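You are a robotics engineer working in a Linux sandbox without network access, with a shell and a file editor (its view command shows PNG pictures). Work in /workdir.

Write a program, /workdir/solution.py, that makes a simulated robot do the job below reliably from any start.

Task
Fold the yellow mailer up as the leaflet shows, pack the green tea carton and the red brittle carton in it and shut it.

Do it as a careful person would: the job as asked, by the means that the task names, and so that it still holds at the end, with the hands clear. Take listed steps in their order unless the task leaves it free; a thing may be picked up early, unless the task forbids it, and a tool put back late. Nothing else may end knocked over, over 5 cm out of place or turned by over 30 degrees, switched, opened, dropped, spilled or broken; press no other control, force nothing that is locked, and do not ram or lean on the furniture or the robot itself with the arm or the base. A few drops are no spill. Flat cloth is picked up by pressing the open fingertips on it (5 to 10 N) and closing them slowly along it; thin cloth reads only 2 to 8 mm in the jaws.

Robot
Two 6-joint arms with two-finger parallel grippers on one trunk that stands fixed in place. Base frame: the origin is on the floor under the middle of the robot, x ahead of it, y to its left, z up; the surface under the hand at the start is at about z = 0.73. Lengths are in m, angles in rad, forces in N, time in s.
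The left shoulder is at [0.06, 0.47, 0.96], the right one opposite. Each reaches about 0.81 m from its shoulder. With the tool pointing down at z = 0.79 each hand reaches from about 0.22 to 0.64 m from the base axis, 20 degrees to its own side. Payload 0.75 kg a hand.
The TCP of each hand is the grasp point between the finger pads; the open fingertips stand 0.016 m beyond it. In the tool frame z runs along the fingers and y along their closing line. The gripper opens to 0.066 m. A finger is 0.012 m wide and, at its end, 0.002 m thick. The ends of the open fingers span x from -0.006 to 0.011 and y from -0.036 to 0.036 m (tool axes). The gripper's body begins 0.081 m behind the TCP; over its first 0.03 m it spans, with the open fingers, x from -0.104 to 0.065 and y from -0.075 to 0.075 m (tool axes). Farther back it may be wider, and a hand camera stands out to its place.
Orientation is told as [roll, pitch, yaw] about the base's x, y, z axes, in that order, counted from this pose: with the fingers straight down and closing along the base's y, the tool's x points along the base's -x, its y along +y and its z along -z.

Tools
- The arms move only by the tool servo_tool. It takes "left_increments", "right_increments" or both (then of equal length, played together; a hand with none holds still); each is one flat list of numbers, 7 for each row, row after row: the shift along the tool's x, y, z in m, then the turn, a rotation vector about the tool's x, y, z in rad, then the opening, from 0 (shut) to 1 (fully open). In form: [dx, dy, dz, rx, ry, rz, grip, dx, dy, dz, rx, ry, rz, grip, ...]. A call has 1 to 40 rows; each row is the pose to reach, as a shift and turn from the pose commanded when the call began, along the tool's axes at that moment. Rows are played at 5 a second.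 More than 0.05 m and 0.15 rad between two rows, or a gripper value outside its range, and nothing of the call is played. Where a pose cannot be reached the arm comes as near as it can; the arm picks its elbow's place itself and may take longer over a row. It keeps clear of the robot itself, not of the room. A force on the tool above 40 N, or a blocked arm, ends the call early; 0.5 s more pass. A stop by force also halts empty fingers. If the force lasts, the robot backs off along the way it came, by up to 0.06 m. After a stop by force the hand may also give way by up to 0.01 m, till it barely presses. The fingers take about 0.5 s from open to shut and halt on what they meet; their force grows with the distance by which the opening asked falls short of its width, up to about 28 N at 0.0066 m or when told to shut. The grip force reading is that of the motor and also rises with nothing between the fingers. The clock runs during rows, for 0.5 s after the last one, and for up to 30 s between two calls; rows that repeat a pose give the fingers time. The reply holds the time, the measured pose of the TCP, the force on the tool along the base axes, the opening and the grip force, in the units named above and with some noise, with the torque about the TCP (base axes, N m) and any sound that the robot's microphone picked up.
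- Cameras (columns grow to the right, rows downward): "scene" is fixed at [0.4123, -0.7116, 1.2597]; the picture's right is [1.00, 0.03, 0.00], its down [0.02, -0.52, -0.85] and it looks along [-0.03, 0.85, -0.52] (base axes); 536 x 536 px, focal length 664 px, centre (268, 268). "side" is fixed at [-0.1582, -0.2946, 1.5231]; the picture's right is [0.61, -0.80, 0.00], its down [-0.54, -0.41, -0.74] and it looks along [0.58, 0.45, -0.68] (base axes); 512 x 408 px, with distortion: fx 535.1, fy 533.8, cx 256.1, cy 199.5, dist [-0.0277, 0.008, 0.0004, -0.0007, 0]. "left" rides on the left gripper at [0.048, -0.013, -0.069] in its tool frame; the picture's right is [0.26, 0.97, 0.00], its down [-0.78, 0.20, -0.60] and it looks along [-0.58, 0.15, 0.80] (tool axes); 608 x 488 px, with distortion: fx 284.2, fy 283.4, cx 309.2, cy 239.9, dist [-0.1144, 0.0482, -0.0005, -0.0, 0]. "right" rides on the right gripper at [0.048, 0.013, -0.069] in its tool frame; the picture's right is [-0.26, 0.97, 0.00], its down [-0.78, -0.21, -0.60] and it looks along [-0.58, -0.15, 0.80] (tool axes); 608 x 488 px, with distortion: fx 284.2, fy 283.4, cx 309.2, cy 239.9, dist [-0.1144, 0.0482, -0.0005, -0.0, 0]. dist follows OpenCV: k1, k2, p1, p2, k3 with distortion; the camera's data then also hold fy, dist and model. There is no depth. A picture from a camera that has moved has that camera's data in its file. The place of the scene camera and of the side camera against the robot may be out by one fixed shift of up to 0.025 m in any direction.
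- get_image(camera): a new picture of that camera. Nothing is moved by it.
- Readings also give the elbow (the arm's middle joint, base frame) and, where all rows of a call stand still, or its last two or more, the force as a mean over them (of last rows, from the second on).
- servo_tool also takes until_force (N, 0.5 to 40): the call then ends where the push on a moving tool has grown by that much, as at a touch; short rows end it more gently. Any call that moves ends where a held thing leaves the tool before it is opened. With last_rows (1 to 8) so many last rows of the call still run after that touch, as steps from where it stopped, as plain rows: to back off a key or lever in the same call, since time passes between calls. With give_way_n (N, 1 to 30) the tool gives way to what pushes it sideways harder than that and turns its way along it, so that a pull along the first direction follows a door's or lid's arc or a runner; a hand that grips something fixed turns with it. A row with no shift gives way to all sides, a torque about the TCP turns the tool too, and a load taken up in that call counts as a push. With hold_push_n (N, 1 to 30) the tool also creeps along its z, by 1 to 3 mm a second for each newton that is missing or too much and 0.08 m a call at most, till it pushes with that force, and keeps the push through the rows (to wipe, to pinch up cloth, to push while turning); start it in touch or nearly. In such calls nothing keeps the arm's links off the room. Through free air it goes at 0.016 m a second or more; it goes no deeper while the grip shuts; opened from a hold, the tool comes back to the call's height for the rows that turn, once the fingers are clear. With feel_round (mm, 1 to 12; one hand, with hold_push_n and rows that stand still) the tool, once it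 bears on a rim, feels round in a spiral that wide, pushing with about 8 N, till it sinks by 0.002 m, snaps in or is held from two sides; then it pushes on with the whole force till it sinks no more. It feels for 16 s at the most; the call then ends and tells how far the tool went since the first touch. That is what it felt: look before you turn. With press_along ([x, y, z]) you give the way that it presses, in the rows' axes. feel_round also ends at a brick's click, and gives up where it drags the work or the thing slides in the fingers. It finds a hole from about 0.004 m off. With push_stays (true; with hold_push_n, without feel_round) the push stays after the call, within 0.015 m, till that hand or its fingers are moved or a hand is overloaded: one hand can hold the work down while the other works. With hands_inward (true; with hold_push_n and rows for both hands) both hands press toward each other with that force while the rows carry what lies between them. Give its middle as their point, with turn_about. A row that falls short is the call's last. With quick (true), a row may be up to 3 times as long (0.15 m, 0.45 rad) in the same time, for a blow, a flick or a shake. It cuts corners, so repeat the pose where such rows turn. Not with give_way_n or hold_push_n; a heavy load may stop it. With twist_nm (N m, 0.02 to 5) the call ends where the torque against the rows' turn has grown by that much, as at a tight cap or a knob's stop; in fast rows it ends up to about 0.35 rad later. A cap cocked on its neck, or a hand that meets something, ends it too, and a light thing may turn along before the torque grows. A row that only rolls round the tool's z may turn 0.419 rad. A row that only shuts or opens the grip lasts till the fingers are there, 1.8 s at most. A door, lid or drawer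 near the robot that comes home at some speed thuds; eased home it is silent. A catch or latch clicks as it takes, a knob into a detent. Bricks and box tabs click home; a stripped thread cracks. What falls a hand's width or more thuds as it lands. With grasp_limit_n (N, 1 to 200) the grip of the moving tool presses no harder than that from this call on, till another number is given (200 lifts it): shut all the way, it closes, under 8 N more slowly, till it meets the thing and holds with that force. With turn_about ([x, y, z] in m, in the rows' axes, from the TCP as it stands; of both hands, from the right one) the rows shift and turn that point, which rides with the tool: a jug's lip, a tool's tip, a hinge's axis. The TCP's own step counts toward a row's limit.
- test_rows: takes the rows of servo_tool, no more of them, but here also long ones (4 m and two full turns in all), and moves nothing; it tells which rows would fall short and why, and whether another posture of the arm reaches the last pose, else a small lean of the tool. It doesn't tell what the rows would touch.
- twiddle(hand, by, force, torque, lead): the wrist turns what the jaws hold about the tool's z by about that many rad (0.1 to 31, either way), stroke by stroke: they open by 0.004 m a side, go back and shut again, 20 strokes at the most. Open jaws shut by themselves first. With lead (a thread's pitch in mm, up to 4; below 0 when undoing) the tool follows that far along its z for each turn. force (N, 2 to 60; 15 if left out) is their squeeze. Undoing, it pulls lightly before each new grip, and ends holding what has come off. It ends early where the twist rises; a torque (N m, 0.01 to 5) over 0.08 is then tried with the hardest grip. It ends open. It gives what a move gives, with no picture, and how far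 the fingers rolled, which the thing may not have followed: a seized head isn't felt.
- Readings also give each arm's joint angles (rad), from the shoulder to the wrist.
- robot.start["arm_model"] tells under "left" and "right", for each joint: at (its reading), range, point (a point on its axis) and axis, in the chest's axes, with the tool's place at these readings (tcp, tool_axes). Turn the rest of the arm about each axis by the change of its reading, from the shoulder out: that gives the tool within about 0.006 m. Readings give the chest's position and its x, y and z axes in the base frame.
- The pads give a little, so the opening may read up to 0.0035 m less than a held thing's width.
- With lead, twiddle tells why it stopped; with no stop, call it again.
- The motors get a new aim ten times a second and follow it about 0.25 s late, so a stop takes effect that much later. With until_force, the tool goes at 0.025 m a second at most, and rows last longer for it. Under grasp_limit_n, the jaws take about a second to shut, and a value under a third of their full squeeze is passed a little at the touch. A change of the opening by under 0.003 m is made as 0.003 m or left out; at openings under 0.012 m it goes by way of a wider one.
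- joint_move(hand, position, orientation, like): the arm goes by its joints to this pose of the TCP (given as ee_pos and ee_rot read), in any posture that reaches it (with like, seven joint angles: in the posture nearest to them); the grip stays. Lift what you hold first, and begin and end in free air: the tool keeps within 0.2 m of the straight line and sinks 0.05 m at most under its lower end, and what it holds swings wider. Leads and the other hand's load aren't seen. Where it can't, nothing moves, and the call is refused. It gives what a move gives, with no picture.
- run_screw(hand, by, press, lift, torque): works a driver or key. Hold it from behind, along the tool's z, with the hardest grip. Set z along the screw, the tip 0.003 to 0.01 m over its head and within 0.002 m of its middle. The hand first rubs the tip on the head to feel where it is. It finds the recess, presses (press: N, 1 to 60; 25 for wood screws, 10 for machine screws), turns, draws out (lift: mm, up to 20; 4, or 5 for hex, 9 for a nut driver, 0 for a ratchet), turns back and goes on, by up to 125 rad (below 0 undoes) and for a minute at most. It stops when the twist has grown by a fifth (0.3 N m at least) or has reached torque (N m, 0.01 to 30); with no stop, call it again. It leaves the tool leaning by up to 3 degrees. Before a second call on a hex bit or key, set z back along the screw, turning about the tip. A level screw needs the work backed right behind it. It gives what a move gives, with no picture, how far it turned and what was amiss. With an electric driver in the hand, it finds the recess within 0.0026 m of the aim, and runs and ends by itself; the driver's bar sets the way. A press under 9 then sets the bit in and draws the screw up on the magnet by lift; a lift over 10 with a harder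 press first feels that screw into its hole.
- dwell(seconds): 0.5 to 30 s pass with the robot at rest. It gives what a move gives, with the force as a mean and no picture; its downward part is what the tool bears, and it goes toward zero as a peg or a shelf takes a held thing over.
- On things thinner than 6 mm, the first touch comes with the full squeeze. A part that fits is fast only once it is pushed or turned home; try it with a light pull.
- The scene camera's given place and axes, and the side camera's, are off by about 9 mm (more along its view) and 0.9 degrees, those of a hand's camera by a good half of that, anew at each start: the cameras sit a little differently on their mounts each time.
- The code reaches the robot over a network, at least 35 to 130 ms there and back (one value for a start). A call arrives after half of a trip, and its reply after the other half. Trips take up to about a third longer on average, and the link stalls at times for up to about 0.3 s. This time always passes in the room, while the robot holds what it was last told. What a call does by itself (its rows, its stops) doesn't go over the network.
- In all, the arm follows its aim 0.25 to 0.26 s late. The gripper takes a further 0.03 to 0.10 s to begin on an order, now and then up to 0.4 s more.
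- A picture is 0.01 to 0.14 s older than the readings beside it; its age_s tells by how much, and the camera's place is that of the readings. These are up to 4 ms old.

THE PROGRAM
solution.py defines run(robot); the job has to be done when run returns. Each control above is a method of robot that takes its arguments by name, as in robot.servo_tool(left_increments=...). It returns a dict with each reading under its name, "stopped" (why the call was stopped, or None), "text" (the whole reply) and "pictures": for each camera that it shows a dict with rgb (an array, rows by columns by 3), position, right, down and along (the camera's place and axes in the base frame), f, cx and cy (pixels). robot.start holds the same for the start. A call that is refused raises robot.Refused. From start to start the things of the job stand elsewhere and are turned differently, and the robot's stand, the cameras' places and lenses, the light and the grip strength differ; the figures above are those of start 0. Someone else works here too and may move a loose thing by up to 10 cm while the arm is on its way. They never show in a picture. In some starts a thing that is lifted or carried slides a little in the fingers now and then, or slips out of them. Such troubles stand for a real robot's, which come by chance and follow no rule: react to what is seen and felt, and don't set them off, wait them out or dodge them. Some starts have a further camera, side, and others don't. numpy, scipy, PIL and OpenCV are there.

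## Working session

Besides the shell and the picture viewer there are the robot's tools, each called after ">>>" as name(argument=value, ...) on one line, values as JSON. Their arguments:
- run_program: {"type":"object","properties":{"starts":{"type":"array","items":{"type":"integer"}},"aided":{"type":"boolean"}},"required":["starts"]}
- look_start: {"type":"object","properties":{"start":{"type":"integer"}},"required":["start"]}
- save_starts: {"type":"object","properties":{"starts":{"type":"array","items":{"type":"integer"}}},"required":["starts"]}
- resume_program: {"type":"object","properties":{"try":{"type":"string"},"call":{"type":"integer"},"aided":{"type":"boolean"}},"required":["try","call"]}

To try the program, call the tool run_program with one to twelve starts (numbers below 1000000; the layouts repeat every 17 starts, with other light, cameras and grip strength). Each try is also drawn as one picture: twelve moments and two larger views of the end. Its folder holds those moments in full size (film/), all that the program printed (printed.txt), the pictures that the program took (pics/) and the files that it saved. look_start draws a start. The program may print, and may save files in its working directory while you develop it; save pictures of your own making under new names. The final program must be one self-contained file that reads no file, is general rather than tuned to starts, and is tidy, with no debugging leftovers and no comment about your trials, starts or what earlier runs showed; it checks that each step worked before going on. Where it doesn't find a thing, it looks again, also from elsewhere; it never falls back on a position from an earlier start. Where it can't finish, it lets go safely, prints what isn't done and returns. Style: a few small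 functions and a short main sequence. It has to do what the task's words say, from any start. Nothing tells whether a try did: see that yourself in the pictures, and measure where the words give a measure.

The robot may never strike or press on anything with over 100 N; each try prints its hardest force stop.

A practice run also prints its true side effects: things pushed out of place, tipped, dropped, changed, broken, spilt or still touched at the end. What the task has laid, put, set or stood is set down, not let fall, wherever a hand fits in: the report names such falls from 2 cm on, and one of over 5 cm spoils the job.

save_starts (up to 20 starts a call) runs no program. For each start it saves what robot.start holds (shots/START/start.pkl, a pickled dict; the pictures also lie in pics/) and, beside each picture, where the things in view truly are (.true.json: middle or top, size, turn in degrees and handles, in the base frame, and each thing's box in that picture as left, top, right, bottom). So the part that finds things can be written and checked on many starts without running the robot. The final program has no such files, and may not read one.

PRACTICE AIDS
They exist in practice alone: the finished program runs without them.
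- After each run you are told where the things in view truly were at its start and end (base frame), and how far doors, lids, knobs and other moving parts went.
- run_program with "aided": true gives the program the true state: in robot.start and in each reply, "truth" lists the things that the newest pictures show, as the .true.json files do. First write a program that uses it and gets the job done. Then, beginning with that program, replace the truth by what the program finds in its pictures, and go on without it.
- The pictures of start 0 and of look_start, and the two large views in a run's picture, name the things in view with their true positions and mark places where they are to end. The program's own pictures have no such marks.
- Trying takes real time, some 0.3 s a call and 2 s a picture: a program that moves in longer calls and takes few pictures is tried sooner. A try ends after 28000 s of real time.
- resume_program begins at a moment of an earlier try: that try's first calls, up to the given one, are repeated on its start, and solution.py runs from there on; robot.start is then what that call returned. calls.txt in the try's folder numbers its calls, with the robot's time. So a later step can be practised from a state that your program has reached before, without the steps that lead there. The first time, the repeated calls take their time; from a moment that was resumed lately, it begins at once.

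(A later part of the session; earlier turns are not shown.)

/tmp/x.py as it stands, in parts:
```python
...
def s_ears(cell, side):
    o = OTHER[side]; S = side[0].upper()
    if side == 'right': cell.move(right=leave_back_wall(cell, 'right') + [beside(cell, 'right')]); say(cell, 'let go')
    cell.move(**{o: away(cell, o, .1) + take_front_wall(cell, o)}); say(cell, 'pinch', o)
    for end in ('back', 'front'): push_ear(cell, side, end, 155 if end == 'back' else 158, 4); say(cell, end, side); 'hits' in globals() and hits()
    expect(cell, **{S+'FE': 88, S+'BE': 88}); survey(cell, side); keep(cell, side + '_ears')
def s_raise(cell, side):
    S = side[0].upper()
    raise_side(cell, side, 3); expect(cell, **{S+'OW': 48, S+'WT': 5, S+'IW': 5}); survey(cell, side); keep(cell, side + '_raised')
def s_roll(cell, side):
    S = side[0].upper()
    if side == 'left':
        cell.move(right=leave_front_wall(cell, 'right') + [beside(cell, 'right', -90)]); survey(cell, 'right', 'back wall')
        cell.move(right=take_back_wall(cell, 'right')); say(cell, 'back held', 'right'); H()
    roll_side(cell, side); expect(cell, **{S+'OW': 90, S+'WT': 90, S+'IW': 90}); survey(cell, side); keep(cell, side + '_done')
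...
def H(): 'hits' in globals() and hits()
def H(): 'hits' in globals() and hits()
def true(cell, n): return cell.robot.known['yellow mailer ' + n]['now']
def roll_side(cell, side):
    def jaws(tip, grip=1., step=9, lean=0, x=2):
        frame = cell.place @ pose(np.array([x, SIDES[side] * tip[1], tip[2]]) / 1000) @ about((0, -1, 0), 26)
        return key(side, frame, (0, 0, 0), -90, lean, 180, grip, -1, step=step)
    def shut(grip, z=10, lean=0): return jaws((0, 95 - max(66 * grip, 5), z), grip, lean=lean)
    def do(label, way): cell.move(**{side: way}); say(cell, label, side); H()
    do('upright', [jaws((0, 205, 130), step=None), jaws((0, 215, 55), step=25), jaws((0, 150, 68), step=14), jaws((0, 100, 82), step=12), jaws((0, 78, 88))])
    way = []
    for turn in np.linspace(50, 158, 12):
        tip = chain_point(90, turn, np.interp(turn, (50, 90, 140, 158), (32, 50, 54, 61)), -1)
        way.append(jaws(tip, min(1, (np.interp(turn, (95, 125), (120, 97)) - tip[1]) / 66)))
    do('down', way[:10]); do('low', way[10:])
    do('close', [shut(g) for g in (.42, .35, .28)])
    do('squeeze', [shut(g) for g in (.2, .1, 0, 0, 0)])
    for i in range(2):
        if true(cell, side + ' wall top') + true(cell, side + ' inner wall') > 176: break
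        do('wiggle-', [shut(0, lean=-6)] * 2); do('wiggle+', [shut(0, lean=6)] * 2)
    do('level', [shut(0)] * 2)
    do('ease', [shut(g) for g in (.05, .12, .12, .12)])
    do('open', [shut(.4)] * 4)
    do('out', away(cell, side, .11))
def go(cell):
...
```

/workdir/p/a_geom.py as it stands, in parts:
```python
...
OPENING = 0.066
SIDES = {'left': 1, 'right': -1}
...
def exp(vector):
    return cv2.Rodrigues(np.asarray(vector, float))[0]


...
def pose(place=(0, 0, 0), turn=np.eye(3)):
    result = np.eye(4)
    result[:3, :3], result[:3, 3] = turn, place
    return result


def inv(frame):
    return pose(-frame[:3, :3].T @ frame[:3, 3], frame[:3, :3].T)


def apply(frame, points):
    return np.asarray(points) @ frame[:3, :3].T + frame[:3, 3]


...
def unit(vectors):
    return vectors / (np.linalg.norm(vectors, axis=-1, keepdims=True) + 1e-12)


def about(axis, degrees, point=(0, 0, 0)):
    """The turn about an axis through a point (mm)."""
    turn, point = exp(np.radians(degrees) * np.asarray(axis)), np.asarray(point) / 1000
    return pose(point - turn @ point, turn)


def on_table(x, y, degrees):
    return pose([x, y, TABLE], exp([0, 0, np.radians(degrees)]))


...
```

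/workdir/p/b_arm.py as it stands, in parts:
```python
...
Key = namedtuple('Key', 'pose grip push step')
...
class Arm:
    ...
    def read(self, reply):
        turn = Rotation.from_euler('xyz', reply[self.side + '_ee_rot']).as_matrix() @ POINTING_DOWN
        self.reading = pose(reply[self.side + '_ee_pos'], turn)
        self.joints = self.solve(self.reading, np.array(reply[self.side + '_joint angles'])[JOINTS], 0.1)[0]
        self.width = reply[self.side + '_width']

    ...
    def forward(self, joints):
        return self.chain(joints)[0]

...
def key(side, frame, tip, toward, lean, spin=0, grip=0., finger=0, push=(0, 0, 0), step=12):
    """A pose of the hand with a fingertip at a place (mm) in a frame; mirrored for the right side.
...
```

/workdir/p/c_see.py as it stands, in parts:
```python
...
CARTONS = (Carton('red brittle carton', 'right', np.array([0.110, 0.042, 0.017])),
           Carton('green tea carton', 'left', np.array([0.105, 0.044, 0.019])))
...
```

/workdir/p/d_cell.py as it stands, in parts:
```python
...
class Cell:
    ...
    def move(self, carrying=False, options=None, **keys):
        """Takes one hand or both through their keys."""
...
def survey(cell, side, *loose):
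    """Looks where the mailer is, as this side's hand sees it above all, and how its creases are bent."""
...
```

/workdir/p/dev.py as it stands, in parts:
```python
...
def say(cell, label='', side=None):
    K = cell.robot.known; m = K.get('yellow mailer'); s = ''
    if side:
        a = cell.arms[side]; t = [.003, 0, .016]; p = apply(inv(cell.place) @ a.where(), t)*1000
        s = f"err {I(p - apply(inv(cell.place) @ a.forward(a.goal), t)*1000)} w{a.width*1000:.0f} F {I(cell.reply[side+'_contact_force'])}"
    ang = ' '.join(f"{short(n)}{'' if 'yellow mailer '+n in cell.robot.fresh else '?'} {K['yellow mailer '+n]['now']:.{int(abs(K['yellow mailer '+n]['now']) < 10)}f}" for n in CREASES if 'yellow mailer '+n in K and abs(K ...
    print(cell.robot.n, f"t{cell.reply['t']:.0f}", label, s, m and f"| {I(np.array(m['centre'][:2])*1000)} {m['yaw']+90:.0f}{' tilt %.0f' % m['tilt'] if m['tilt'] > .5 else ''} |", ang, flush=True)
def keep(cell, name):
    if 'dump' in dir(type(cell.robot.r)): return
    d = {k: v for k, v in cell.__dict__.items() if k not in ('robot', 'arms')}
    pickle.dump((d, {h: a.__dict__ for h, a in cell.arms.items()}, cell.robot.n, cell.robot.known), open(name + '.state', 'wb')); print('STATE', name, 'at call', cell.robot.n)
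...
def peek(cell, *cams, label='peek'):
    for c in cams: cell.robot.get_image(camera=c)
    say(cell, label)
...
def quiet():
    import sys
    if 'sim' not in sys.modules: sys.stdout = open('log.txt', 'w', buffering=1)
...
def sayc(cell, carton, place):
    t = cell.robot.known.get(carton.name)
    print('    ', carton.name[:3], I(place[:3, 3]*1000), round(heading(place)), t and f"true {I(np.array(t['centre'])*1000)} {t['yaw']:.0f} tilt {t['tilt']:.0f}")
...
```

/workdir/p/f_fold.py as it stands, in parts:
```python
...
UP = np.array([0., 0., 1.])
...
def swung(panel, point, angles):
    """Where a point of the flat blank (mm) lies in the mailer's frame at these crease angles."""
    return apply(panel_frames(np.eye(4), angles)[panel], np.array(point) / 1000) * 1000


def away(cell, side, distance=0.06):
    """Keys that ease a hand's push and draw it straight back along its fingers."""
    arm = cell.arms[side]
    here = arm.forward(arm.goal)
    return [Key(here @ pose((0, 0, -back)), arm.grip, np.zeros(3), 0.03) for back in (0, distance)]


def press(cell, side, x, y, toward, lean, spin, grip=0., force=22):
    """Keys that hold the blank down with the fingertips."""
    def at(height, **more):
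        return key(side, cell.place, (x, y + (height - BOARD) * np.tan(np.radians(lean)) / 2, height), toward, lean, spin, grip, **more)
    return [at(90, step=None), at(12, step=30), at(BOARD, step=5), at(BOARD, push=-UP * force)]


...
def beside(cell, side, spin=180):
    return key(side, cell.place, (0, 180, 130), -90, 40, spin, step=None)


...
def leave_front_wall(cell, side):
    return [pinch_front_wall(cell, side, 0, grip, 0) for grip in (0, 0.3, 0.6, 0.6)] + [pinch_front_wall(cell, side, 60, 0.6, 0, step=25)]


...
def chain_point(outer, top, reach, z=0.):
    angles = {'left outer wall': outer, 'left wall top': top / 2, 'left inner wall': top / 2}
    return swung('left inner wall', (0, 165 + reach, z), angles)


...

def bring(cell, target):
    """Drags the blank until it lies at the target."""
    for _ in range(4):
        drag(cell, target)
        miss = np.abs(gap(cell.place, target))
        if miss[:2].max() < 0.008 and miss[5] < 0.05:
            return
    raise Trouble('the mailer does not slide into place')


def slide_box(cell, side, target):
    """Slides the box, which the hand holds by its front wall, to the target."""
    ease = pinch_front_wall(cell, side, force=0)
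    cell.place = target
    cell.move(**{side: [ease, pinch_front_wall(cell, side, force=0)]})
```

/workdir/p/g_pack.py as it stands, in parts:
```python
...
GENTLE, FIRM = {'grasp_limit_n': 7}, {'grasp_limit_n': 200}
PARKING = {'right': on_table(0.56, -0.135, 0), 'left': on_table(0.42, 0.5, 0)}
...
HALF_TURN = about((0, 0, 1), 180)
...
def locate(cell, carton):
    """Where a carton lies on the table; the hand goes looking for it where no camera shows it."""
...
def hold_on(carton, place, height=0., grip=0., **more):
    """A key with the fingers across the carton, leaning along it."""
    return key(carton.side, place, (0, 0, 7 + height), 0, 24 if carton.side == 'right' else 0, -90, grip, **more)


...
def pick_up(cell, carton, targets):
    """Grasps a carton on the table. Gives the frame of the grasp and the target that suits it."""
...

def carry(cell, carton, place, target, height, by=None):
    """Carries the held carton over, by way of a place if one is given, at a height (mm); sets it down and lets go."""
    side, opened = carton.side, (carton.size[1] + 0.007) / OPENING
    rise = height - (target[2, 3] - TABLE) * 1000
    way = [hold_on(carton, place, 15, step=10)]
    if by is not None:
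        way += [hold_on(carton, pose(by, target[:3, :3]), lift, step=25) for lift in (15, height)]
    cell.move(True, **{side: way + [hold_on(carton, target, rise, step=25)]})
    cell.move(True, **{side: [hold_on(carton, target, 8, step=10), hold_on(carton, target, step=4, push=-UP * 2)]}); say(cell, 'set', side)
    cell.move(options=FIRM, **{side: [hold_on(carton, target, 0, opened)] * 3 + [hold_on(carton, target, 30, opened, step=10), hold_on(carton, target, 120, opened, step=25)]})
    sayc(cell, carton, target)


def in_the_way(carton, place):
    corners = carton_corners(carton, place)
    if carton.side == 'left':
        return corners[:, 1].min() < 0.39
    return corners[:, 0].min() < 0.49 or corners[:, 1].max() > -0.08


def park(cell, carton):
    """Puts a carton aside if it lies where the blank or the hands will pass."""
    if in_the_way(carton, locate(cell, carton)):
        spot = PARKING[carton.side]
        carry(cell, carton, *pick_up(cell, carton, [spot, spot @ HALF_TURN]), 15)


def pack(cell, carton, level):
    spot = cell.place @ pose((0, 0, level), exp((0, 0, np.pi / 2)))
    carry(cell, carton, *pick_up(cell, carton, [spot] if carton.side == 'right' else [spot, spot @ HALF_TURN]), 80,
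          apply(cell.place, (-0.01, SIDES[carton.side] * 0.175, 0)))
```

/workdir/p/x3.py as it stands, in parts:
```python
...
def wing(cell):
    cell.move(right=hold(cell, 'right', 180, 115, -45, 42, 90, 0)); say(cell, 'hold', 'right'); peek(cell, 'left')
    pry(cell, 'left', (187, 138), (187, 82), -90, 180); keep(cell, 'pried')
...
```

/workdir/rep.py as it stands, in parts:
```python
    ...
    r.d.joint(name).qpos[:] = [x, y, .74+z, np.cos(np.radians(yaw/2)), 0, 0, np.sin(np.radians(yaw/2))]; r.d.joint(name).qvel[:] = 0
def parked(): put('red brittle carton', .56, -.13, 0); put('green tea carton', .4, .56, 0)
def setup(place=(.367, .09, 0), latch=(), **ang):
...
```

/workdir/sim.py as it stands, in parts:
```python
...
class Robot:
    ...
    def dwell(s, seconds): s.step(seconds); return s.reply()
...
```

>>> resume_program(try="038_start9", call=146, aided=true)

```text
start 9: the program ran to its end; ended at 418 s after 56 calls; force stops 0; side effects: gift box front is still touched; picture: runs/040_start9/film.png
truly, at the start (base frame, m): yellow mailer middle [0.336, 0.109, 0.731], turned -79.0 degrees; green tea carton middle [0.443, 0.508, 0.739], turned 117.0 degrees; yellow mailer inside top [0.34, 0.11, 0.733], turned -79.0 degrees; red brittle carton middle [0.402, -0.184, 0.738], turned 43.0 degrees; yellow mailer right front ear middle [0.272, -0.02, 0.731], turned to -0.0 degrees (shut 90.0, open 0.0); yellow mailer right outer wall middle [0.361, -0.014, 0.731], turned to -0.0 degrees (shut 90.0, open 0.0); yellow mailer front wall middle [0.249, 0.093, 0.731], turned to 0.0 degrees (shut 90.0, open 0.0); yellow mailer right wall top middle [0.367, -0.049, 0.731], turned to 0.0 degrees (shut 90.0, open 0.0); yellow mailer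 right inner wall middle [0.374, -0.084, 0.731], turned to 0.0 degrees (shut 90.0, open 0.0); yellow mailer right back ear middle [0.444, 0.013, 0.731], turned to 0.0 degrees (shut 90.0, open 0.0); yellow mailer back wall middle [0.424, 0.127, 0.731], turned to -0.0 degrees (shut 90.0, open 0.0); yellow mailer left front ear middle [0.228, 0.206, 0.731], turned to -0.0 degrees (shut 90.0, open 0.0); yellow mailer left inner wall middle [0.299, 0.303, 0.731], turned to 0.0 degrees (shut 90.0, open 0.0); yellow mailer left outer wall middle [0.312, 0.233, 0.731], turned to -0.0 degrees (shut 90.0, open 0.0); yellow mailer left wall top middle [0.305, 0.268, 0.731], turned to 0.0 degrees (shut 90.0, open 0.0); yellow mailer right lid wing middle [0.53, 0.039, 0.731], turned to 0.0 degrees (shut 90.0, open 0.0)
truly, at the end (base frame, m): yellow mailer middle [0.377, 0.118, 0.732], turned -91.0 degrees; green tea carton middle [0.443, 0.508, 0.739], turned 117.0 degrees; yellow mailer inside top [0.381, 0.118, 0.733], turned -91.0 degrees; red brittle carton middle [0.557, -0.129, 0.738], turned 0.0 degrees; yellow mailer left front ear middle [0.347, 0.208, 0.763], turned to 89.5 degrees (shut 90.0, open 0.0); yellow mailer front wall middle [0.32, 0.119, 0.764], turned to 89.6 degrees (shut 90.0, open 0.0); yellow mailer left wall top middle [0.378, 0.208, 0.797], turned to 77.9 degrees (shut 90.0, open 0.0); yellow mailer left inner wall middle [0.378, 0.204, 0.766], turned to 101.3 degrees (shut 90.0, open 0.0); yellow mailer left outer wall middle [0.378, 0.211, 0.764], turned to 89.7 degrees (shut 90.0, open 0.0); yellow mailer right wall top middle [0.375, 0.028, 0.797], turned to 74.7 degrees (shut 90.0, open 0.0); yellow mailer right front ear middle [0.343,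 0.028, 0.763], turned to 89.5 degrees (shut 90.0, open 0.0); yellow mailer right inner wall middle [0.375, 0.031, 0.766], turned to 104.4 degrees (shut 90.0, open 0.0); yellow mailer left back ear middle [0.414, 0.207, 0.765], turned to 89.7 degrees (shut 90.0, open 0.0); yellow mailer right outer wall middle [0.375, 0.024, 0.764], turned to 89.7 degrees (shut 90.0, open 0.0); yellow mailer right back ear middle [0.41, 0.027, 0.765], turned to 89.5 degrees (shut 90.0, open 0.0); yellow mailer right lid wing middle [0.446, 0.01, 0.851], turned to 0.0 degrees (shut 90.0, open 0.0)
truly, parts that move: yellow mailer right front ear turns from 90 (shut) to 0 (open) degrees: -0 at the start, -17 to 154.1 on the way, 89.5 at the end; yellow mailer right outer wall turns from 90 (shut) to 0 (open) degrees: -0 at the start, -0 to 90.4 on the way, 89.7 at the end; yellow mailer front wall turns from 90 (shut) to 0 (open) degrees: 0 at the start, 0 to 90.2 on the way, 89.6 at the end; yellow mailer right wall top turns from 90 (shut) to 0 (open) degrees: 0 at the start, 0 to 90.4 on the way, 74.7 at the end; yellow mailer right inner wall turns from 90 (shut) to 0 (open) degrees: 0 at the start, 0 to 109.3 on the way, 104.4 at the end; yellow mailer right back ear turns from 90 (shut) to 0 (open) degrees: 0 at the start, -1 to 148.8 on the way, 89.5 at the end; yellow mailer back wall turns from 90 (shut) to 0 (open) degrees: -0 at the start, -0 to 87.8 on the way, 83 at the end; yellow mailer left front ear turns from 90 (shut) to 0 (open) degrees: -0 at the start, -0 to 90.1 on the way, 89.5 at the end
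```

```bash
cd /workdir && cat runs/040_start9/log.txt; ls runs/040_start9/pics | tail -5
```

```text
151   SEE 174 0.63 377,118,-2 moved 0,0,0 vs 3,-2,0 LWT 6(10) LIW 5(1) RFE -16
152 t314 back held err -2,1,0 w2 F 9,7,3 | 372,118 -2 | FW 87 BW 88 LFE? 89 LBE? 92 LOW? 47 LWT 10 RFE -17
153 t320 upright err 0,6,0 w65 F -6,8,2 | 371,117 -2 | LOW 90 LWT 20 LIW 8.0
154 t324 down err 1,-2,4 w48 F 0,-4,6 | 370,116 -1 | LWT 98 LIW 39
155 t326 low err 1,-3,4 w36 F 1,-3,4 | 370,116 -1 | LBE 89 LIW 60
156 t327 close err 2,-7,5 w21 F 2,-6,-1 | 370,117 -2 | LWT 83 LIW 85
157 t329 squeeze err 2,-5,6 w8 F -2,2,-1 | 370,117 -2 | LWT 72 LIW 108
158 t330 level err 2,-5,6 w8 F -2,3,0 | 370,117 -2 | 
159 t331 ease err 2,-6,6 w8 F 3,-6,-2 | 370,117 -2 | 
160 t333 open err 1,0,2 w26 F -4,5,2 | 370,117 -2 | LWT 76 LIW 103
161 t334 out err 2,1,3 w26 F 4,-4,-2 | 370,117 -2 | 
165   SEE 149 0.74 374,114,-2 moved -3,-3,0 vs 4,-3,0 BW 88 LWT 89(76) LIW 92(103)
STATE left_done at call 165
166 t334 peek  | 370,117 -2 | 
167 t341 let go  | 367,116 -2 | 
168 t348 pinch err 3,2,1 w2 F 3,-3,13 | 374,116 -2 | FW 89 BW 83
170 t360 ear over err -3,2,1 w0 F -5,-6,5 | 374,116 -2 | RBE 149
171 t362 back err 0,4,1 w0 F 4,5,-5 | 374,116 -2 | RBE 86
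173 t374 ear over err 4,-1,3 w0 F -3,-6,4 | 374,116 -2 | RFE 154
174 t377 front err 1,1,2 w0 F 5,5,-5 | 374,116 -2 | RFE 89
178   SEE 138 0.60 377,115,-2 moved 3,1,0 vs 3,-1,0 BW 83 LWT 89(78) LIW 92(102) RBE 84
STATE right_ears at call 178
180 t382 lifted err -1,1,3 w66 F -4,-5,3 | 376,154 -2 tilt 8 | FW 86
181 t384 down err -1,2,3 w66 F -4,-5,3 | 376,117 -1 | FW 89 ROW 9.3 RWT 4.6 RIW 4.0
182 t392 up err 4,-2,3 w66 F -6,-10,2 | 376,117 -1 | RBE 90 ROW 90 RWT 28 RIW 12
187   SEE 79 0.52 379,116,-1 moved 2,1,1 vs 3,-1,0 LWT 89(78) LIW 90(102) RBE 85(90) ROW 48(90) RWT 6(12) RIW 6(1)
STATE right_raised at call 187
188 t403 upright err 1,-7,-1 w65 F -8,-16,2 | 376,117 -1 | RWT 26 RIW 6.9
189 t407 down err 2,2,6 w48 F 0,-1,6 | 377,118 -1 | RWT 88 RIW 44
190 t409 low err 1,2,5 w33 F -2,-3,4 | 377,118 -1 | RWT 90 RIW 66
191 t410 close err 2,4,6 w22 F 5,12,0 | 377,118 -1 | LWT 78 RWT 85 RIW 81
192 t411 squeeze err 2,2,7 w8 F -6,-12,6 | 377,118 0 | LIW 101 RWT 71 RIW 109
193 t412 level err 2,2,7 w8 F -6,-10,7 | 377,118 0 | 
194 t414 ease err 2,3,6 w9 F 1,4,0 | 377,118 0 | RWT 75 RIW 106
195 t415 open err 1,0,2 w27 F -5,-12,3 | 377,118 -1 | 
196 t417 out err -2,0,-1 w27 F 6,13,-2 | 377,118 -1 | 
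200   SEE 178 0.70 381,116,-1 moved 2,0,0 vs 4,-2,0 LWT 89(78) LIW 90(101) RBE 79(90) RWT 87(75) RIW 90(104)
STATE right_done at call 200
202 t417 peek  | 377,118 -1 | 
237_side.png
238_scene.json
238_scene.png
239_side.json
239_side.png
```

View /workdir/runs/040_start9/film.png

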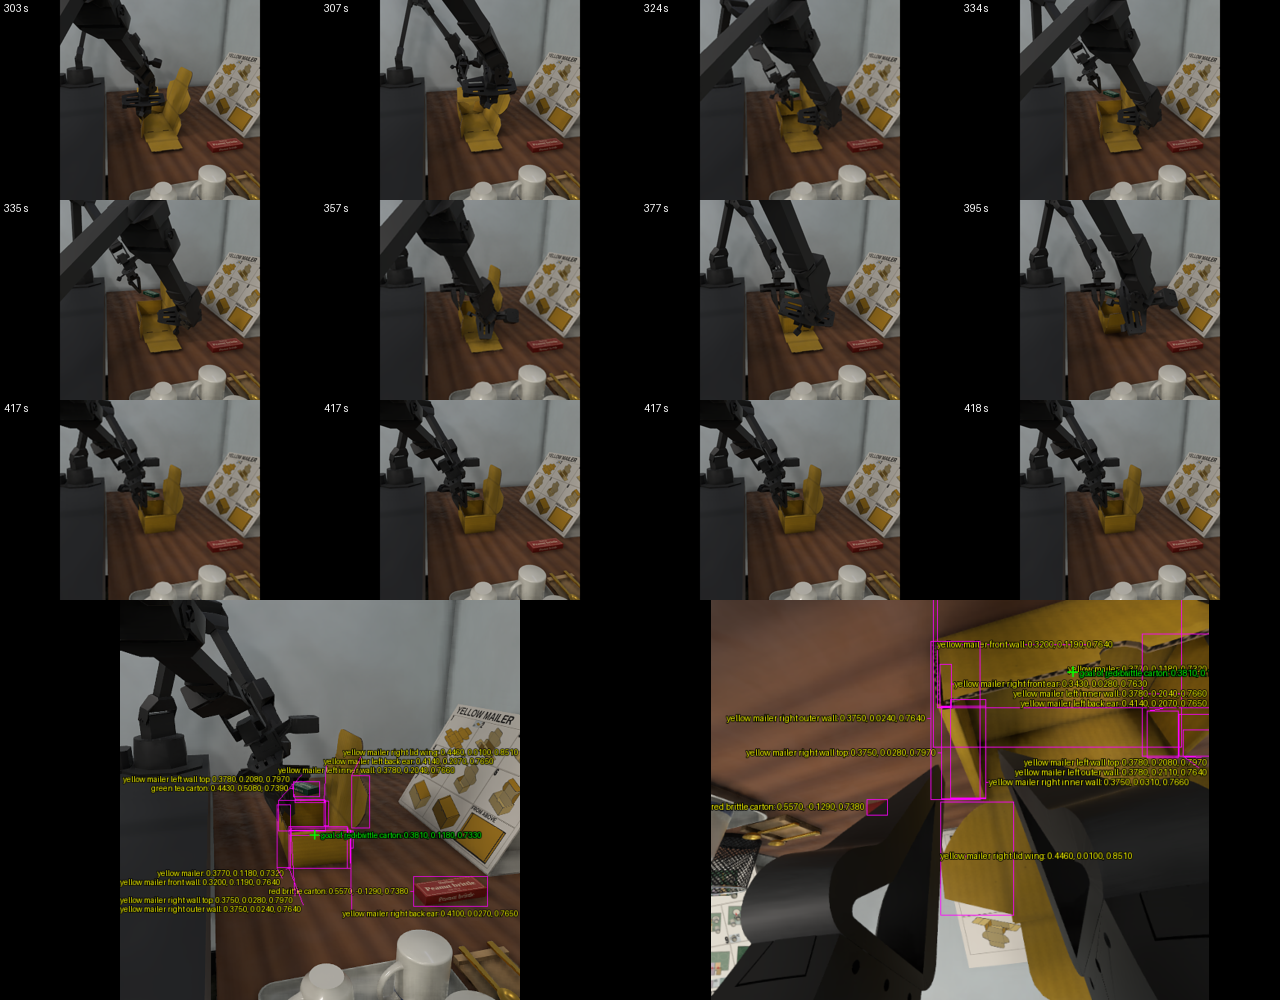

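```bash
cd /workdir && python3 - <<'E'
import re
s = open('p/f_fold.py').read()
a = s.index('def roll_side'); b = s.index('def bring')
s = s[:a] + '''def roll_side(cell, side):
    """Rolls the raised side over the ears with one finger, backs it with the other and squeezes its tabs to the slots."""
    def jaws(tip, grip=1., **more):
        frame = cell.place @ pose(np.array([2, SIDES[side] * tip[1], tip[2]]) / 1000) @ about((0, -1, 0), 26)
        return key(side, frame, (0, 0, 0), -90, 0, 180, grip, -1, **{'step': 9, **more})

    def astride(grip, z=10):
        return jaws((0, 95 - max(66 * grip, 5), z), grip)
    way = [jaws((0, 205, 130), step=None), jaws((0, 215, 55), step=25), jaws((0, 150, 68), step=14), jaws((0, 100, 82), step=12), jaws((0, 78, 88))]
    for turn in np.linspace(50, 158, 12):
        tip = chain_point(90, turn, np.interp(turn, (50, 90, 140, 158), (32, 50, 54, 61)), -1)
        way.append(jaws(tip, min(1, (np.interp(turn, (95, 125), (120, 97)) - tip[1]) / 66)))
    cell.move(**{side: way + [astride(grip) for grip in (0.42, 0.35, 0.28, 0.2, 0.1, 0, 0, 0)]}); say(cell, 'squeeze', side)
    cell.move(**{side: [astride(grip) for grip in (0.05, 0.12, 0.12, 0.25, 0.4, 0.4)] + [astride(0.4, 85)._replace(step=0.02)]}); say(cell, 'out', side)
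    way = [jaws((0, 87, 82), 0)] * 3 + [jaws((0, 87, 67), 0, step=4)]
    for force in (6, 12, 18, 24):
        cell.move(**{side: way + [jaws((0, 87, 67), 0, push=-UP * force)] * 2}); say(cell, f'seat {force}', side); way = []
    cell.move(**{side: away(cell, side, 0.05)}); say(cell, 'out', side)


''' + s[b:]
open('p/f_fold.py', 'w').write(s)
E
cat > p/h_shut.py <<'E'


# ---------------------------------------------------------------- shutting

UPRIGHT = {'back wall': 88}
LID_BACK = swung('lid', (186, 0, 0), UPRIGHT)


def across_lid(cell, side, x, y, grip, step=12):
    """A key that comes from the side, with the jaws across the upright lid and the front fingertip at (x, y)."""
    return key(side, cell.place, (x + grip * 33, y, LID_BACK[2]), -90, 66, -90, grip, step=step)


def take_lid(cell, side):
    """Keys that pinch the lid past its flat wing."""
    def at(y, grip, step=12):
        return across_lid(cell, side, LID_BACK[0] - 1 - grip * 33, y, grip, step)
    return [at(175, 0.9, None), at(64, 0.9, 20)] + [at(64, grip) for grip in (0.5, 0.2, 0, 0, 0)]


def leave_lid(cell, side):
    return take_lid(cell, side)[:0:-1] + [take_lid(cell, side)[0]._replace(step=0.025)]


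def behind_wing(cell, side, turn, gap=1., step=10):
    x, y, _ = swung('left lid wing', (186, 124, -gap), {**UPRIGHT, 'left lid wing': turn})
    return across_lid(cell, side, x, y, min(1, (LID_BACK[0] - x + np.interp(turn, (90, 150), (20, 0))) / 66) if turn > 90 else 1, step)


def fold_wing(cell, side):
    """Pushes a wing round and keeps it squeezed against the lid."""
    way = [across_lid(cell, side, LID_BACK[0] + 22, 165, 1, None), behind_wing(cell, side, 0, 20, 15)]
    way += [behind_wing(cell, side, turn, np.interp(turn, (0, 30), (10, 1))) for turn in np.linspace(0, 168, 15)]
    cell.move(**{side: way + way[-1:] * 5}); say(cell, 'wing', side)


def leave_wing(cell, side):
    way = [behind_wing(cell, side, turn, 2, 15) for turn in np.linspace(160, 80, 7)]
    return way + [across_lid(cell, side, 10, 150, 1, 25)]


def astride_lid(cell, front, back, **more):
    """A key for the left hand from above, with its fingertips at two places."""
    line = back - front
    frame = cell.place @ pose((front + back) / 2000) @ about((0, -1, 0), np.degrees(np.arctan2(line[2], line[0])))
    return key('left', frame, (0, 0, 0), -90, 22, -90, np.linalg.norm(line) / 66, **{'step': 10, **more})


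def corner(lid, tuck, gap=1.):
    """The places for two fingertips on either side of the tuck flap's crease."""
    angles = {**UPRIGHT, 'lid': lid, 'tuck flap': tuck}
    return swung('tuck flap', (265, 22, -gap), angles), swung('lid', (206, 22, 0), angles)


def fold_tuck(cell, angle):
    front, back = corner(0, angle)
    line = back - front

    def at(turn, gap=1., rise=0., **more):
        tip = corner(0, turn, gap)[0] + UP * rise
        return astride_lid(cell, tip, tip + unit(line) * np.interp(turn, (85, angle), (55, np.linalg.norm(line))), **more)
    way = [at(0, 18, 50, step=None), at(0, 18, step=15)] + [at(turn) for turn in np.linspace(0, angle, 12)]
    cell.move(left=way); say(cell, 'tuck', 'left')


def lower_lid(cell, angle):
    cell.move(left=[astride_lid(cell, *corner(lid, angle), step=12) for lid in np.linspace(0, 50, 8)]); say(cell, 'half', 'left')
    cell.move(left=[astride_lid(cell, *corner(lid, angle), step=8) for lid in np.linspace(50, 70, 5)]); say(cell, 'in', 'left')

    def at(lid, width, tilt, **more):
        back = corner(lid, angle)[1]
        return astride_lid(cell, back - width * np.array([np.cos(np.radians(tilt)), 0, np.sin(np.radians(tilt))]), back, **more)
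    cell.move(left=[at(70, 48, 28), at(76, 62, 15), at(84, 62, 8), at(92, 62, 5)]); say(cell, 'down', 'left')
    cell.move(left=[at(92, 62, 5, push=-UP * 6)] * 25); say(cell, 'pressed', 'left')
    cell.move(left=[at(92, 62, 5), at(86, 62, 5, step=4)] + away(cell, 'left', 0.1)[1:]); say(cell, 'off', 'left')
E
cat > p/x18.py <<'E'
def true(cell, n): return cell.robot.known['yellow mailer ' + n]['now']
def s_pack(cell):
    cell.move(right=[key('right', cell.place, (0, 260, 170), -90, 30, 180, step=None)])
    slide_box(cell, 'left', on_table(.36, .045, 0)); cell.move(left=leave_front_wall(cell, 'left') + [beside(cell, 'left')]); survey(cell, 'left'); keep(cell, 'box'); H()
    pack(cell, CARTONS[1], .0026); cell.move(left=[beside(cell, 'left')]); survey(cell, 'left'); H(); pack(cell, CARTONS[0], .0216); H()
    cell.move(right=[beside(cell, 'right', -90)]); survey(cell, 'right'); keep(cell, 'packed'); H()
def s_wings(cell):
    cell.move(right=take_lid(cell, 'right'), left=[beside(cell, 'left', -90)]); say(cell, 'lid held', 'right'); H()
    fold_wing(cell, 'left'); H()
    cell.move(right=leave_lid(cell, 'right')); H()
    fold_wing(cell, 'right'); H()
    cell.move(left=leave_wing(cell, 'left')); say(cell, 'left wing free'); H(); peek(cell, 'side'); keep(cell, 'wings')
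def s_shut(cell, angle=113):
    cell.move(left=[key('left', cell.place, (50, 160, 260), -90, 35, -90, 1, step=None)])
    fold_tuck(cell, angle); H()
    cell.move(right=leave_wing(cell, 'right')); say(cell, 'right wing free'); H(); peek(cell, 'scene')
    lower_lid(cell, angle); H(); cell.robot.dwell(seconds=5); peek(cell, 'scene', 'side', 'left', 'right')
def go(cell):
    s_roll(cell, 'left')
    if true(cell, 'left outer wall') < 80: return
    s_ears(cell, 'right'); s_raise(cell, 'right'); s_roll(cell, 'right'); s_pack(cell); s_wings(cell); s_shut(cell)
def run(robot):
    quiet(); go(back(robot, '/workdir/runs/038_start9/left_raised.state'))
E
cat p/x13.py p/x18.py > /tmp/x.py; time python3 rep.py /tmp/x.py "load('both'); s_pack(cell); save('packed'); r.film(1.5); s_wings(cell); save('wings'); sheet.update(k=12,views=[(-150,35),(180,70)])" | cut -c1-260
```

```text
Traceback (most recent call last):
  File "/workdir/rep.py", line 30, in <module>
    try: exec(sys.argv[2])
         ~~~~^^^^^^^^^^^^^
  File "<string>", line 1, in <module>
  File "/workdir/rep.py", line 9, in load
    new(place=(.38, .12, 0), **k); x, arms, d = pickle.load(open(f'/workdir/v/{name}.rep', 'rb')); r.load(x); cell.__dict__.update(d); cell.robot.note(r.start)
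                                                ~~~~~~~~~~~^^^^^^^^^^^^^^^^^^^^^^^^^^^^^^^^^^^^^^
EOFError: Ran out of input

real	0m1.146s
user	0m0.943s
sys	0m0.150s
```

```bash
cd /workdir && cat p/x13.py p/x18.py > /tmp/x.py; time python3 rep.py /tmp/x.py "load('rears'); s_raise(cell,'right'); s_roll(cell,'right'); save('both'); s_pack(cell); save('packed'); r.film(1.5); s_wings(cell); save('wings'); sheet.update(k=12,views=[(-150,35),(180,70)])" | cut -c1-260
```

```text
2 t73 lifted err 0,0,0 w66 F -9,-10,9 | 374,164 -1 tilt 5 | FW 88 BW 81 LFE 89 LBE 89 LOW 89 LWT 90 LIW 89 RFE 88 RBE 89
3 t76 down err 0,-1,-1 w66 F -9,-9,8 | 383,128 4 | ROW 6.6 RWT 5.2 RIW 4.8
4 t83 up err 2,0,2 w66 F -10,-14,6 | 387,125 4 | ROW 80 RWT 39 RIW 30
9   SEE 51 0.47 387,121,4 moved 7,-3,2 vs 0,-3,0 LWT 97(90) ROW 53(43) RWT 7(18) RIW 7(14)
11 t98 squeeze err 1,2,2 w7 F -8,-15,3 | 385,124 3 | ROW 90 RWT 80 RIW 101
   click right
12 t101 out err 0,0,0 w26 F 0,-2,-6 | 385,123 3 | RWT 84 RIW 95
13 t103 seat 6 err 1,1,3 w-2 F -3,1,13 | 386,124 3 | RWT 91 RIW 88
14 t104 seat 12 err 1,1,3 w-2 F -6,0,18 | 386,124 3 | 
15 t105 seat 18 err 2,1,3 w-2 F -8,0,23 | 386,124 3 | RWT 94 RIW 86
16 t106 seat 24 err 3,1,3 w-2 F -11,-1,27 | 387,124 4 | 
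17 t108 out err 0,0,0 w-2 F 11,21,-2 | 386,124 3 | RWT 90 RIW 89
21   SEE 100 0.62 386,124,4 moved 0,2,0 vs 0,0,0 LWT 99(90)
28   SEE 124 0.52 362,46,2 moved 2,1,2 vs 0,0,0 LOW 85(89) LWT 103(91) LIW 83(89) ROW 83(89)
   HITS FW/l.f 31 LWT/l.f 3 RIW/r.f 19 ROW/r.f 27 r.cam/FW ~6mm r.cam/RFE ~9mm r.cam/RWT ~6mm r.cam/RIW ~7mm r.cam/ROW ~8mm RWT/r.f 12
35 t124 gripped err 0,0,0 w44 F 0,2,8 | 361,45 2 | FW 86
     gre 400,560,730 0 true 400,560,740 -0 tilt 0
37 t133 set err -1,1,0 w44 F 0,2,9 | 360,45 2 | lid -6.4
     gre 362,46,733 -88 true 362,46,742 -88 tilt 0
43   SEE 150 0.57 361,46,2 moved -1,0,0 vs 0,0,0 LFE 95(89) LWT 107(90) LIW 79(89) ROW 89
   HITS green tea carton/l.f 14 l.rail/TF 1 l.rail/lid 1 l.block/TF ~4mm
50 t145 gripped err 0,0,0 w42 F -15,-14,7 | 360,46 2 | lid -1.7
     red 561,-128,730 -2 true 560,-128,739 -1 tilt 0
52 t154 set err 5,1,7 w42 F 0,-4,12 | 310,185 -34 | BW 85 lid 26 TF -100
     red 361,46,752 92 true 366,50,738 93 tilt 0
   HITS red brittle carton/r.f 28 r.rail/RLW 1 r.cam/mugs ~4mm r.block/lid 1 r.block/TF 15 r.block/RLW ~7mm lid/l.f 3
58   SEE 95 0.62 309,185,-35 moved -52,139,-37 vs 0,0,0 BW 88(81) lid -0(9) TF 1(-73) LFE 94(89) LOW 89 LWT 107(91) LIW 79(89) RIW 86(89)Traceback (most recent call last):
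  File "/workdir/rep.py", line 30, in <module>
    try: exec(sys.argv[2])
         ~~~~^^^^^^^^^^^^^
  File "<string>", line 1, in <module>
  File "/tmp/x.py", line 60, in s_wings
    cell.move(right=take_lid(cell, 'right'), left=[beside(cell, 'left', -90)]); say(cell, 'lid held', 'right'); H()
    ~~~~~~~~~^^^^^^^^^^^^^^^^^^^^^^^^^^^^^^^^^^^^^^^^^^^^^^^^^^^^^^^^^^^^^^^^^
  File "/workdir/p/d_cell.py", line 24, in move
    routes = {side: self.arms[side].route(way) for side, way in keys.items()}
                    ~~~~~~~~~~~~~~~~~~~~~^^^^^
  File "/workdir/p/b_arm.py", line 88, in route
    way = [joints, self.posture(key.pose)]
                   ~~~~~~~~~~~~^^^^^^^^^^
  File "/workdir/p/b_arm.py", line 77, in posture
    raise Trouble(f'the {self.side} hand cannot reach {target[:3, 3].round(3)}')
Trouble: the right hand cannot reach [ 0.2 -0.   0.9]

real	0m28.917s
user	0m36.232s
sys	0m0.490s
```

```bash
cd /workdir && python3 - <<'E'
s = open('p/g_pack.py').read()
a = s.index('def carry'); b = s.index('def in_the_way')
s = s[:a] + '''def carry(cell, carton, place, target, over=()):
    """Carries the held carton to the target, low or by way of some places; sets it down and lets go."""
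    side, opened = carton.side, (carton.size[1] + 0.007) / OPENING
    way = [hold_on(carton, place, 15, step=10)] + [hold_on(carton, pose(spot, target[:3, :3]), step=25) for spot in over]
    cell.move(True, **{side: way + [hold_on(carton, target, 15, step=20)]})
    cell.move(True, **{side: [hold_on(carton, target, 6, step=8), hold_on(carton, target, step=4, push=-UP * 2)]}); say(cell, 'set', side)
    out = hold_on(carton, pose(over[-1], target[:3, :3]) if over else target, 30 if over else 100, opened, step=25)
    cell.move(options=FIRM, **{side: [hold_on(carton, target, 0, opened)] * 3 + [hold_on(carton, target, 20, opened, step=10), out]})
    sayc(cell, carton, target)


''' + s[b:]
a = s.index('def park')
s = s[:a] + '''def park(cell, carton):
    """Puts a carton aside if it lies where the blank or the hands will pass."""
    if in_the_way(carton, locate(cell, carton)):
        spot = PARKING[carton.side]
        carry(cell, carton, *pick_up(cell, carton, [spot, spot @ HALF_TURN]))


def pack(cell, carton, level):
    spot, sign = cell.place @ pose((-0.007, 0, level), exp((0, 0, np.pi / 2))), SIDES[carton.side]
    over = apply(cell.place, [(-0.02, sign * 0.18, 0.015), (-0.02, sign * 0.18, 0.085), (-0.018, 0, 0.085)])
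    carry(cell, carton, *pick_up(cell, carton, [spot] if carton.side == 'right' else [spot, spot @ HALF_TURN]), over)
    cell.move(**{carton.side: [hold_on(carton, pose(over[1], inv(hold_on(carton, np.eye(4)).pose)[:3, :3].T @ np.eye(3)), 30)._replace(pose=pose(apply(cell.place, (0, sign * 0.16, 0)) - cell.place[:3, 3]) @ cell.arms[carton.side].forward(cell.arms[carton.side].goal), step=0.03, grip=1)]})
'''
a = s.index("    cell.move(**{carton.side: [hold_on(carton, pose(over[1]")
s = s[:a] + "    cell.move(**{carton.side: [shifted(cell, carton.side, (0, sign * 160, 0))]})\n"
open('p/g_pack.py', 'w').write(s)
s = open('p/f_fold.py').read()
a = s.index('def press')
s = s[:a] + '''def shifted(cell, side, shift, step=30):
    """A key that shifts a hand (mm, along the base axes) and eases its push."""
    arm = cell.arms[side]
    return Key(pose(np.array(shift) / 1000) @ arm.forward(arm.goal), arm.grip, np.zeros(3), step / 1000)


''' + s[a:]
open('p/f_fold.py', 'w').write(s)
s = open('p/x18.py').read()
a = s.index('def s_pack'); b = s.index('def s_wings')
s = s[:a] + '''def s_pack(cell):
    cell.move(right=[key('right', cell.place, (0, 260, 170), -90, 30, 180, step=None)])
    carry(cell, CARTONS[0], *pick_up(cell, CARTONS[0], [on_table(.34, -.14, 90)])); H()
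    slide_box(cell, 'left', on_table(.36, .05, 0)); cell.move(left=leave_front_wall(cell, 'left') + [beside(cell, 'left')]); survey(cell, 'left'); keep(cell, 'box'); H()
    pack(cell, CARTONS[1], .0026); cell.move(left=[beside(cell, 'left')]); survey(cell, 'left'); H(); pack(cell, CARTONS[0], .0216); H()
    survey(cell, 'right'); keep(cell, 'packed'); H()
''' + s[b:]
open('p/x18.py', 'w').write(s)
E
cat p/x13.py p/x18.py > /tmp/x.py; time python3 rep.py /tmp/x.py "load('both'); s_pack(cell); save('packed'); r.film(1.5); s_wings(cell); save('wings'); sheet.update(k=12,views=[(-150,35),(180,70)])" | cut -c1-260
```

```text
8 t116 gripped err 0,0,0 w42 F -15,-14,7 | 386,125 3 | FW 87 BW 81 LFE 89 LBE 89 LOW 89 LWT 90 LIW 89 RFE 89 RBE 89 ROW 89 RWT 90 RIW 89
     red 561,-128,730 -2 true 560,-128,739 -1 tilt 0
10 t122 set err 10,9,13 w45 F -2,-1,22 | 386,125 3 | 
     red 340,-140,730 90 true 349,-130,738 101 tilt 0
   HITS FW/l.f 31 red brittle carton/r.f 27 r.cam/mugs ~0mm mugs/r.cam 13
17   SEE 130 0.55 361,52,1 moved 1,2,1 vs 0,1,0 FW 84 LOW 84(89) LWT 100(91) ROW 81(89)
   HITS FW/l.f 28
24 t138 gripped err 0,0,0 w44 F 0,2,8 | 361,51 2 | 
     gre 400,560,730 0 true 400,560,740 -0 tilt 0
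26 t146 set err 0,1,0 w44 F -9,11,8 | 359,51 2 | 
   HITS green tea carton/l.f 4 l.rail/lid ~1mmTraceback (most recent call last):
  File "/workdir/rep.py", line 30, in <module>
    try: exec(sys.argv[2])
         ~~~~^^^^^^^^^^^^^
  File "<string>", line 1, in <module>
  File "/tmp/x.py", line 58, in s_pack
    pack(cell, CARTONS[1], .0026); cell.move(left=[beside(cell, 'left')]); survey(cell, 'left'); H(); pack(cell, CARTONS[0], .0216); H()
    ~~~~^^^^^^^^^^^^^^^^^^^^^^^^^
  File "/workdir/p/g_pack.py", line 101, in pack
    carry(cell, carton, *pick_up(cell, carton, [spot] if carton.side == 'right' else [spot, spot @ HALF_TURN]), over)
    ~~~~~^^^^^^^^^^^^^^^^^^^^^^^^^^^^^^^^^^^^^^^^^^^^^^^^^^^^^^^^^^^^^^^^^^^^^^^^^^^^^^^^^^^^^^^^^^^^^^^^^^^^^^^^^^^^
  File "/workdir/p/g_pack.py", line 79, in carry
    out = hold_on(carton, pose(over[-1], target[:3, :3]) if over else target, 30 if over else 100, opened, step=25)
                                                            ^^^^
ValueError: The truth value of an array with more than one element is ambiguous. Use a.any() or a.all()

real	0m11.658s
user	0m14.455s
sys	0m0.194s
```

```bash
cd /workdir && cat > /tmp/e.py <<'E'
E
python3 rep.py /tmp/e.py "
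load('both')
for lean in (8,12,16,20):
  for y in (.04,.05,.06):
    P = on_table(.345,y,90)
    print(lean, y, [margin(cell,'right',[key('right', P, (0,0,7+h), 0, lean, -90, 0)]) for h in (20, 95, 120)], end=' | ')
  print()
"
```

```text
8 0.04 ['0.23j1', '0.33j1', '0.36j1'] | 8 0.05 ['0.19j1', '0.29j1', '0.31j1'] | 8 0.06 ['0.15j1', '0.24j1', '0.25j1'] | 
12 0.04 ['0.28j1', '0.39j1', '0.42j1'] | 12 0.05 ['0.24j1', '0.35j1', '0.38j1'] | 12 0.06 ['0.21j1', '0.31j1', '0.33j1'] | 
16 0.04 ['0.32j1', '0.44j1', '0.47j1'] | 16 0.05 ['0.29j1', '0.40j1', '0.43j1'] | 16 0.06 ['0.25j1', '0.37j1', '0.39j1'] | 
20 0.04 ['0.35j1', '0.47j1', '0.51j1'] | 20 0.05 ['0.32j1', '0.44j1', '0.47j1'] | 20 0.06 ['0.29j1', '0.41j1', '0.44j1'] | 
```

```bash
cd /workdir && sed -i "s/0, 24 if carton.side == 'right' else 0, -90/0, 14 if carton.side == 'right' else 0, -90/; s/if over else target, 30 if over else 100/if len(over) else target, 30 if len(over) else 100/; s/sign \* 0.18, 0.015), (-0.02, sign \* 0.18, 0.085)/sign * 0.175, 0.015), (-0.02, sign * 0.175, 0.085)/" p/g_pack.py && sed -i "s/on_table(.34, -.14, 90)/on_table(.335, -.115, 90)/; s/on_table(.36, .05, 0)/on_table(.355, .06, 0)/" p/x18.py && cat p/x13.py p/x18.py > /tmp/x.py; time python3 rep.py /tmp/x.py "load('both'); s_pack(cell); save('packed'); r.film(1.5); s_wings(cell); save('wings'); sheet.update(k=12,views=[(-150,35),(180,70)])" | cut -c1-260
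```

```text
8 t116 gripped err 0,0,0 w42 F -6,-6,6 | 386,125 3 | FW 87 BW 81 LFE 89 LBE 89 LOW 89 LWT 90 LIW 89 RFE 89 RBE 89 ROW 89 RWT 90 RIW 89
     red 560,-129,730 -1 true 560,-130,739 -0 tilt 0
10 t122 set err -1,-1,0 w42 F -1,-3,10 | 386,125 3 | 
     red 335,-115,730 90 true 334,-115,738 90 tilt 0
   HITS FW/l.f 31 red brittle carton/r.f 28
17   SEE 129 0.54 356,61,1 moved 1,1,1 vs -1,0,0 FW 84 LOW 85(89) LWT 102(91) LIW 83(89) ROW 83(89) RWT 94(90)
   HITS FW/l.f 30
24 t138 gripped err 0,0,0 w44 F 0,2,8 | 356,61 2 | 
     gre 400,560,730 0 true 400,560,740 -0 tilt 0
26 t146 set err 0,1,0 w44 F -9,10,8 | 354,61 2 | 
     gre 349,61,733 91 true 349,62,742 91 tilt 0
33   SEE 153 0.60 354,61,1 moved -3,0,0 vs 0,0,0 LOW 90 LWT 102(91) LIW 84(89) ROW 89
   HITS green tea carton/l.f 15 l.rail/lid ~1mm
40 t159 gripped err -1,0,0 w42 F -2,-1,8 | 353,61 2 | 
     red 334,-115,730 90 true 333,-115,738 90 tilt 0
42 t165 set err 0,0,0 w42 F 0,2,7 | 353,61 2 | 
     red 347,61,752 91 true 345,61,760 91 tilt 0
   HITS red brittle carton/r.f 28 r.rail/lid ~4mm
48   SEE 164 0.62 352,61,1 moved -2,0,0 vs 0,0,0 LWT 103(91) LIW 84(89)
49 t174 lid held err 2,-1,0 w2 F -10,-10,6 | 348,62 1 | lid 8.4
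   HITS RLW/r.f 0 lid/r.f 29
50 t180 wing err 6,8,-2 w13 F -11,14,9 | 351,58 2 | LLW 162
   HITS lid/r.f 28 LLW/l.f 5 lid/l.f 4
   HITS lid/l.f 5 lid/r.f 14 LLW/l.f 4 r.cam/RLW ~4mm
52 t189 wing err 6,-7,-2 w13 F -12,-16,7 | 347,56 2 | lid 4.3 RLW 166
   HITS lid/l.f 5 LLW/l.f 4 RLW/r.f 7 lid/r.f 3
53 t192 left wing free  | 344,61 2 | LLW 99
   HITS lid/r.f 5 LLW/l.f 3 RLW/r.f 4
54 t192 peek  | 344,61 2 | 
real	0m25.201s
user	0m30.421s
sys	0m0.366s
```

```bash
cd /workdir && cp v/s.png v/s1.png; time python3 rep.py /tmp/x.py "load('wings'); r.film(1.2); s_shut(cell); sheet.update(k=12,views=[(-150,35),(90,5)])" | cut -c1-260
```

```text
2 t199 tuck err 2,-1,13 w37 F 18,-10,10 | 344,61 3 | FW 86 BW 81 lid 7.3 TF 91 LFE 89 LBE 89 LOW 89 LWT 90 LIW 89 LLW 99 RFE 89 RBE 89 ROW 89 RWT 90 RIW 89 RLW 165
   HITS lid/r.f 4 RLW/r.f 3 TF/l.f 10 TF/r.f 5
3 t202 right wing free  | 349,60 5 | lid 10 RLW 101
   HITS lid/r.f 3 TF/l.f 8 TF/r.f 2 RLW/r.f 3
4 t202 peek  | 349,60 5 | 
5 t206 half err -1,-1,1 w36 F 7,-8,1 | 369,63 2 | lid 65 TF 67
6 t208 in err -1,-1,0 w36 F 1,0,11 | 371,63 1 | BW 84 lid 80
7 t211 down err 4,-3,5 w62 F -9,10,11 | 374,61 1 | FW 90 BW 91 lid 87 TF 46
8 t216 pressed err 5,-4,4 w62 F -4,4,12 | 377,59 2 | 
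9 t219 off err 0,0,0 w62 F 8,-12,-4 | 371,65 1 | BW 89 lid 52 TF 49
   HITS TF/l.f 5 lid/l.f 9
14 t219 peek  | 366,65 0 | BW 81
real	0m11.860s
user	0m12.928s
sys	0m0.181s
```

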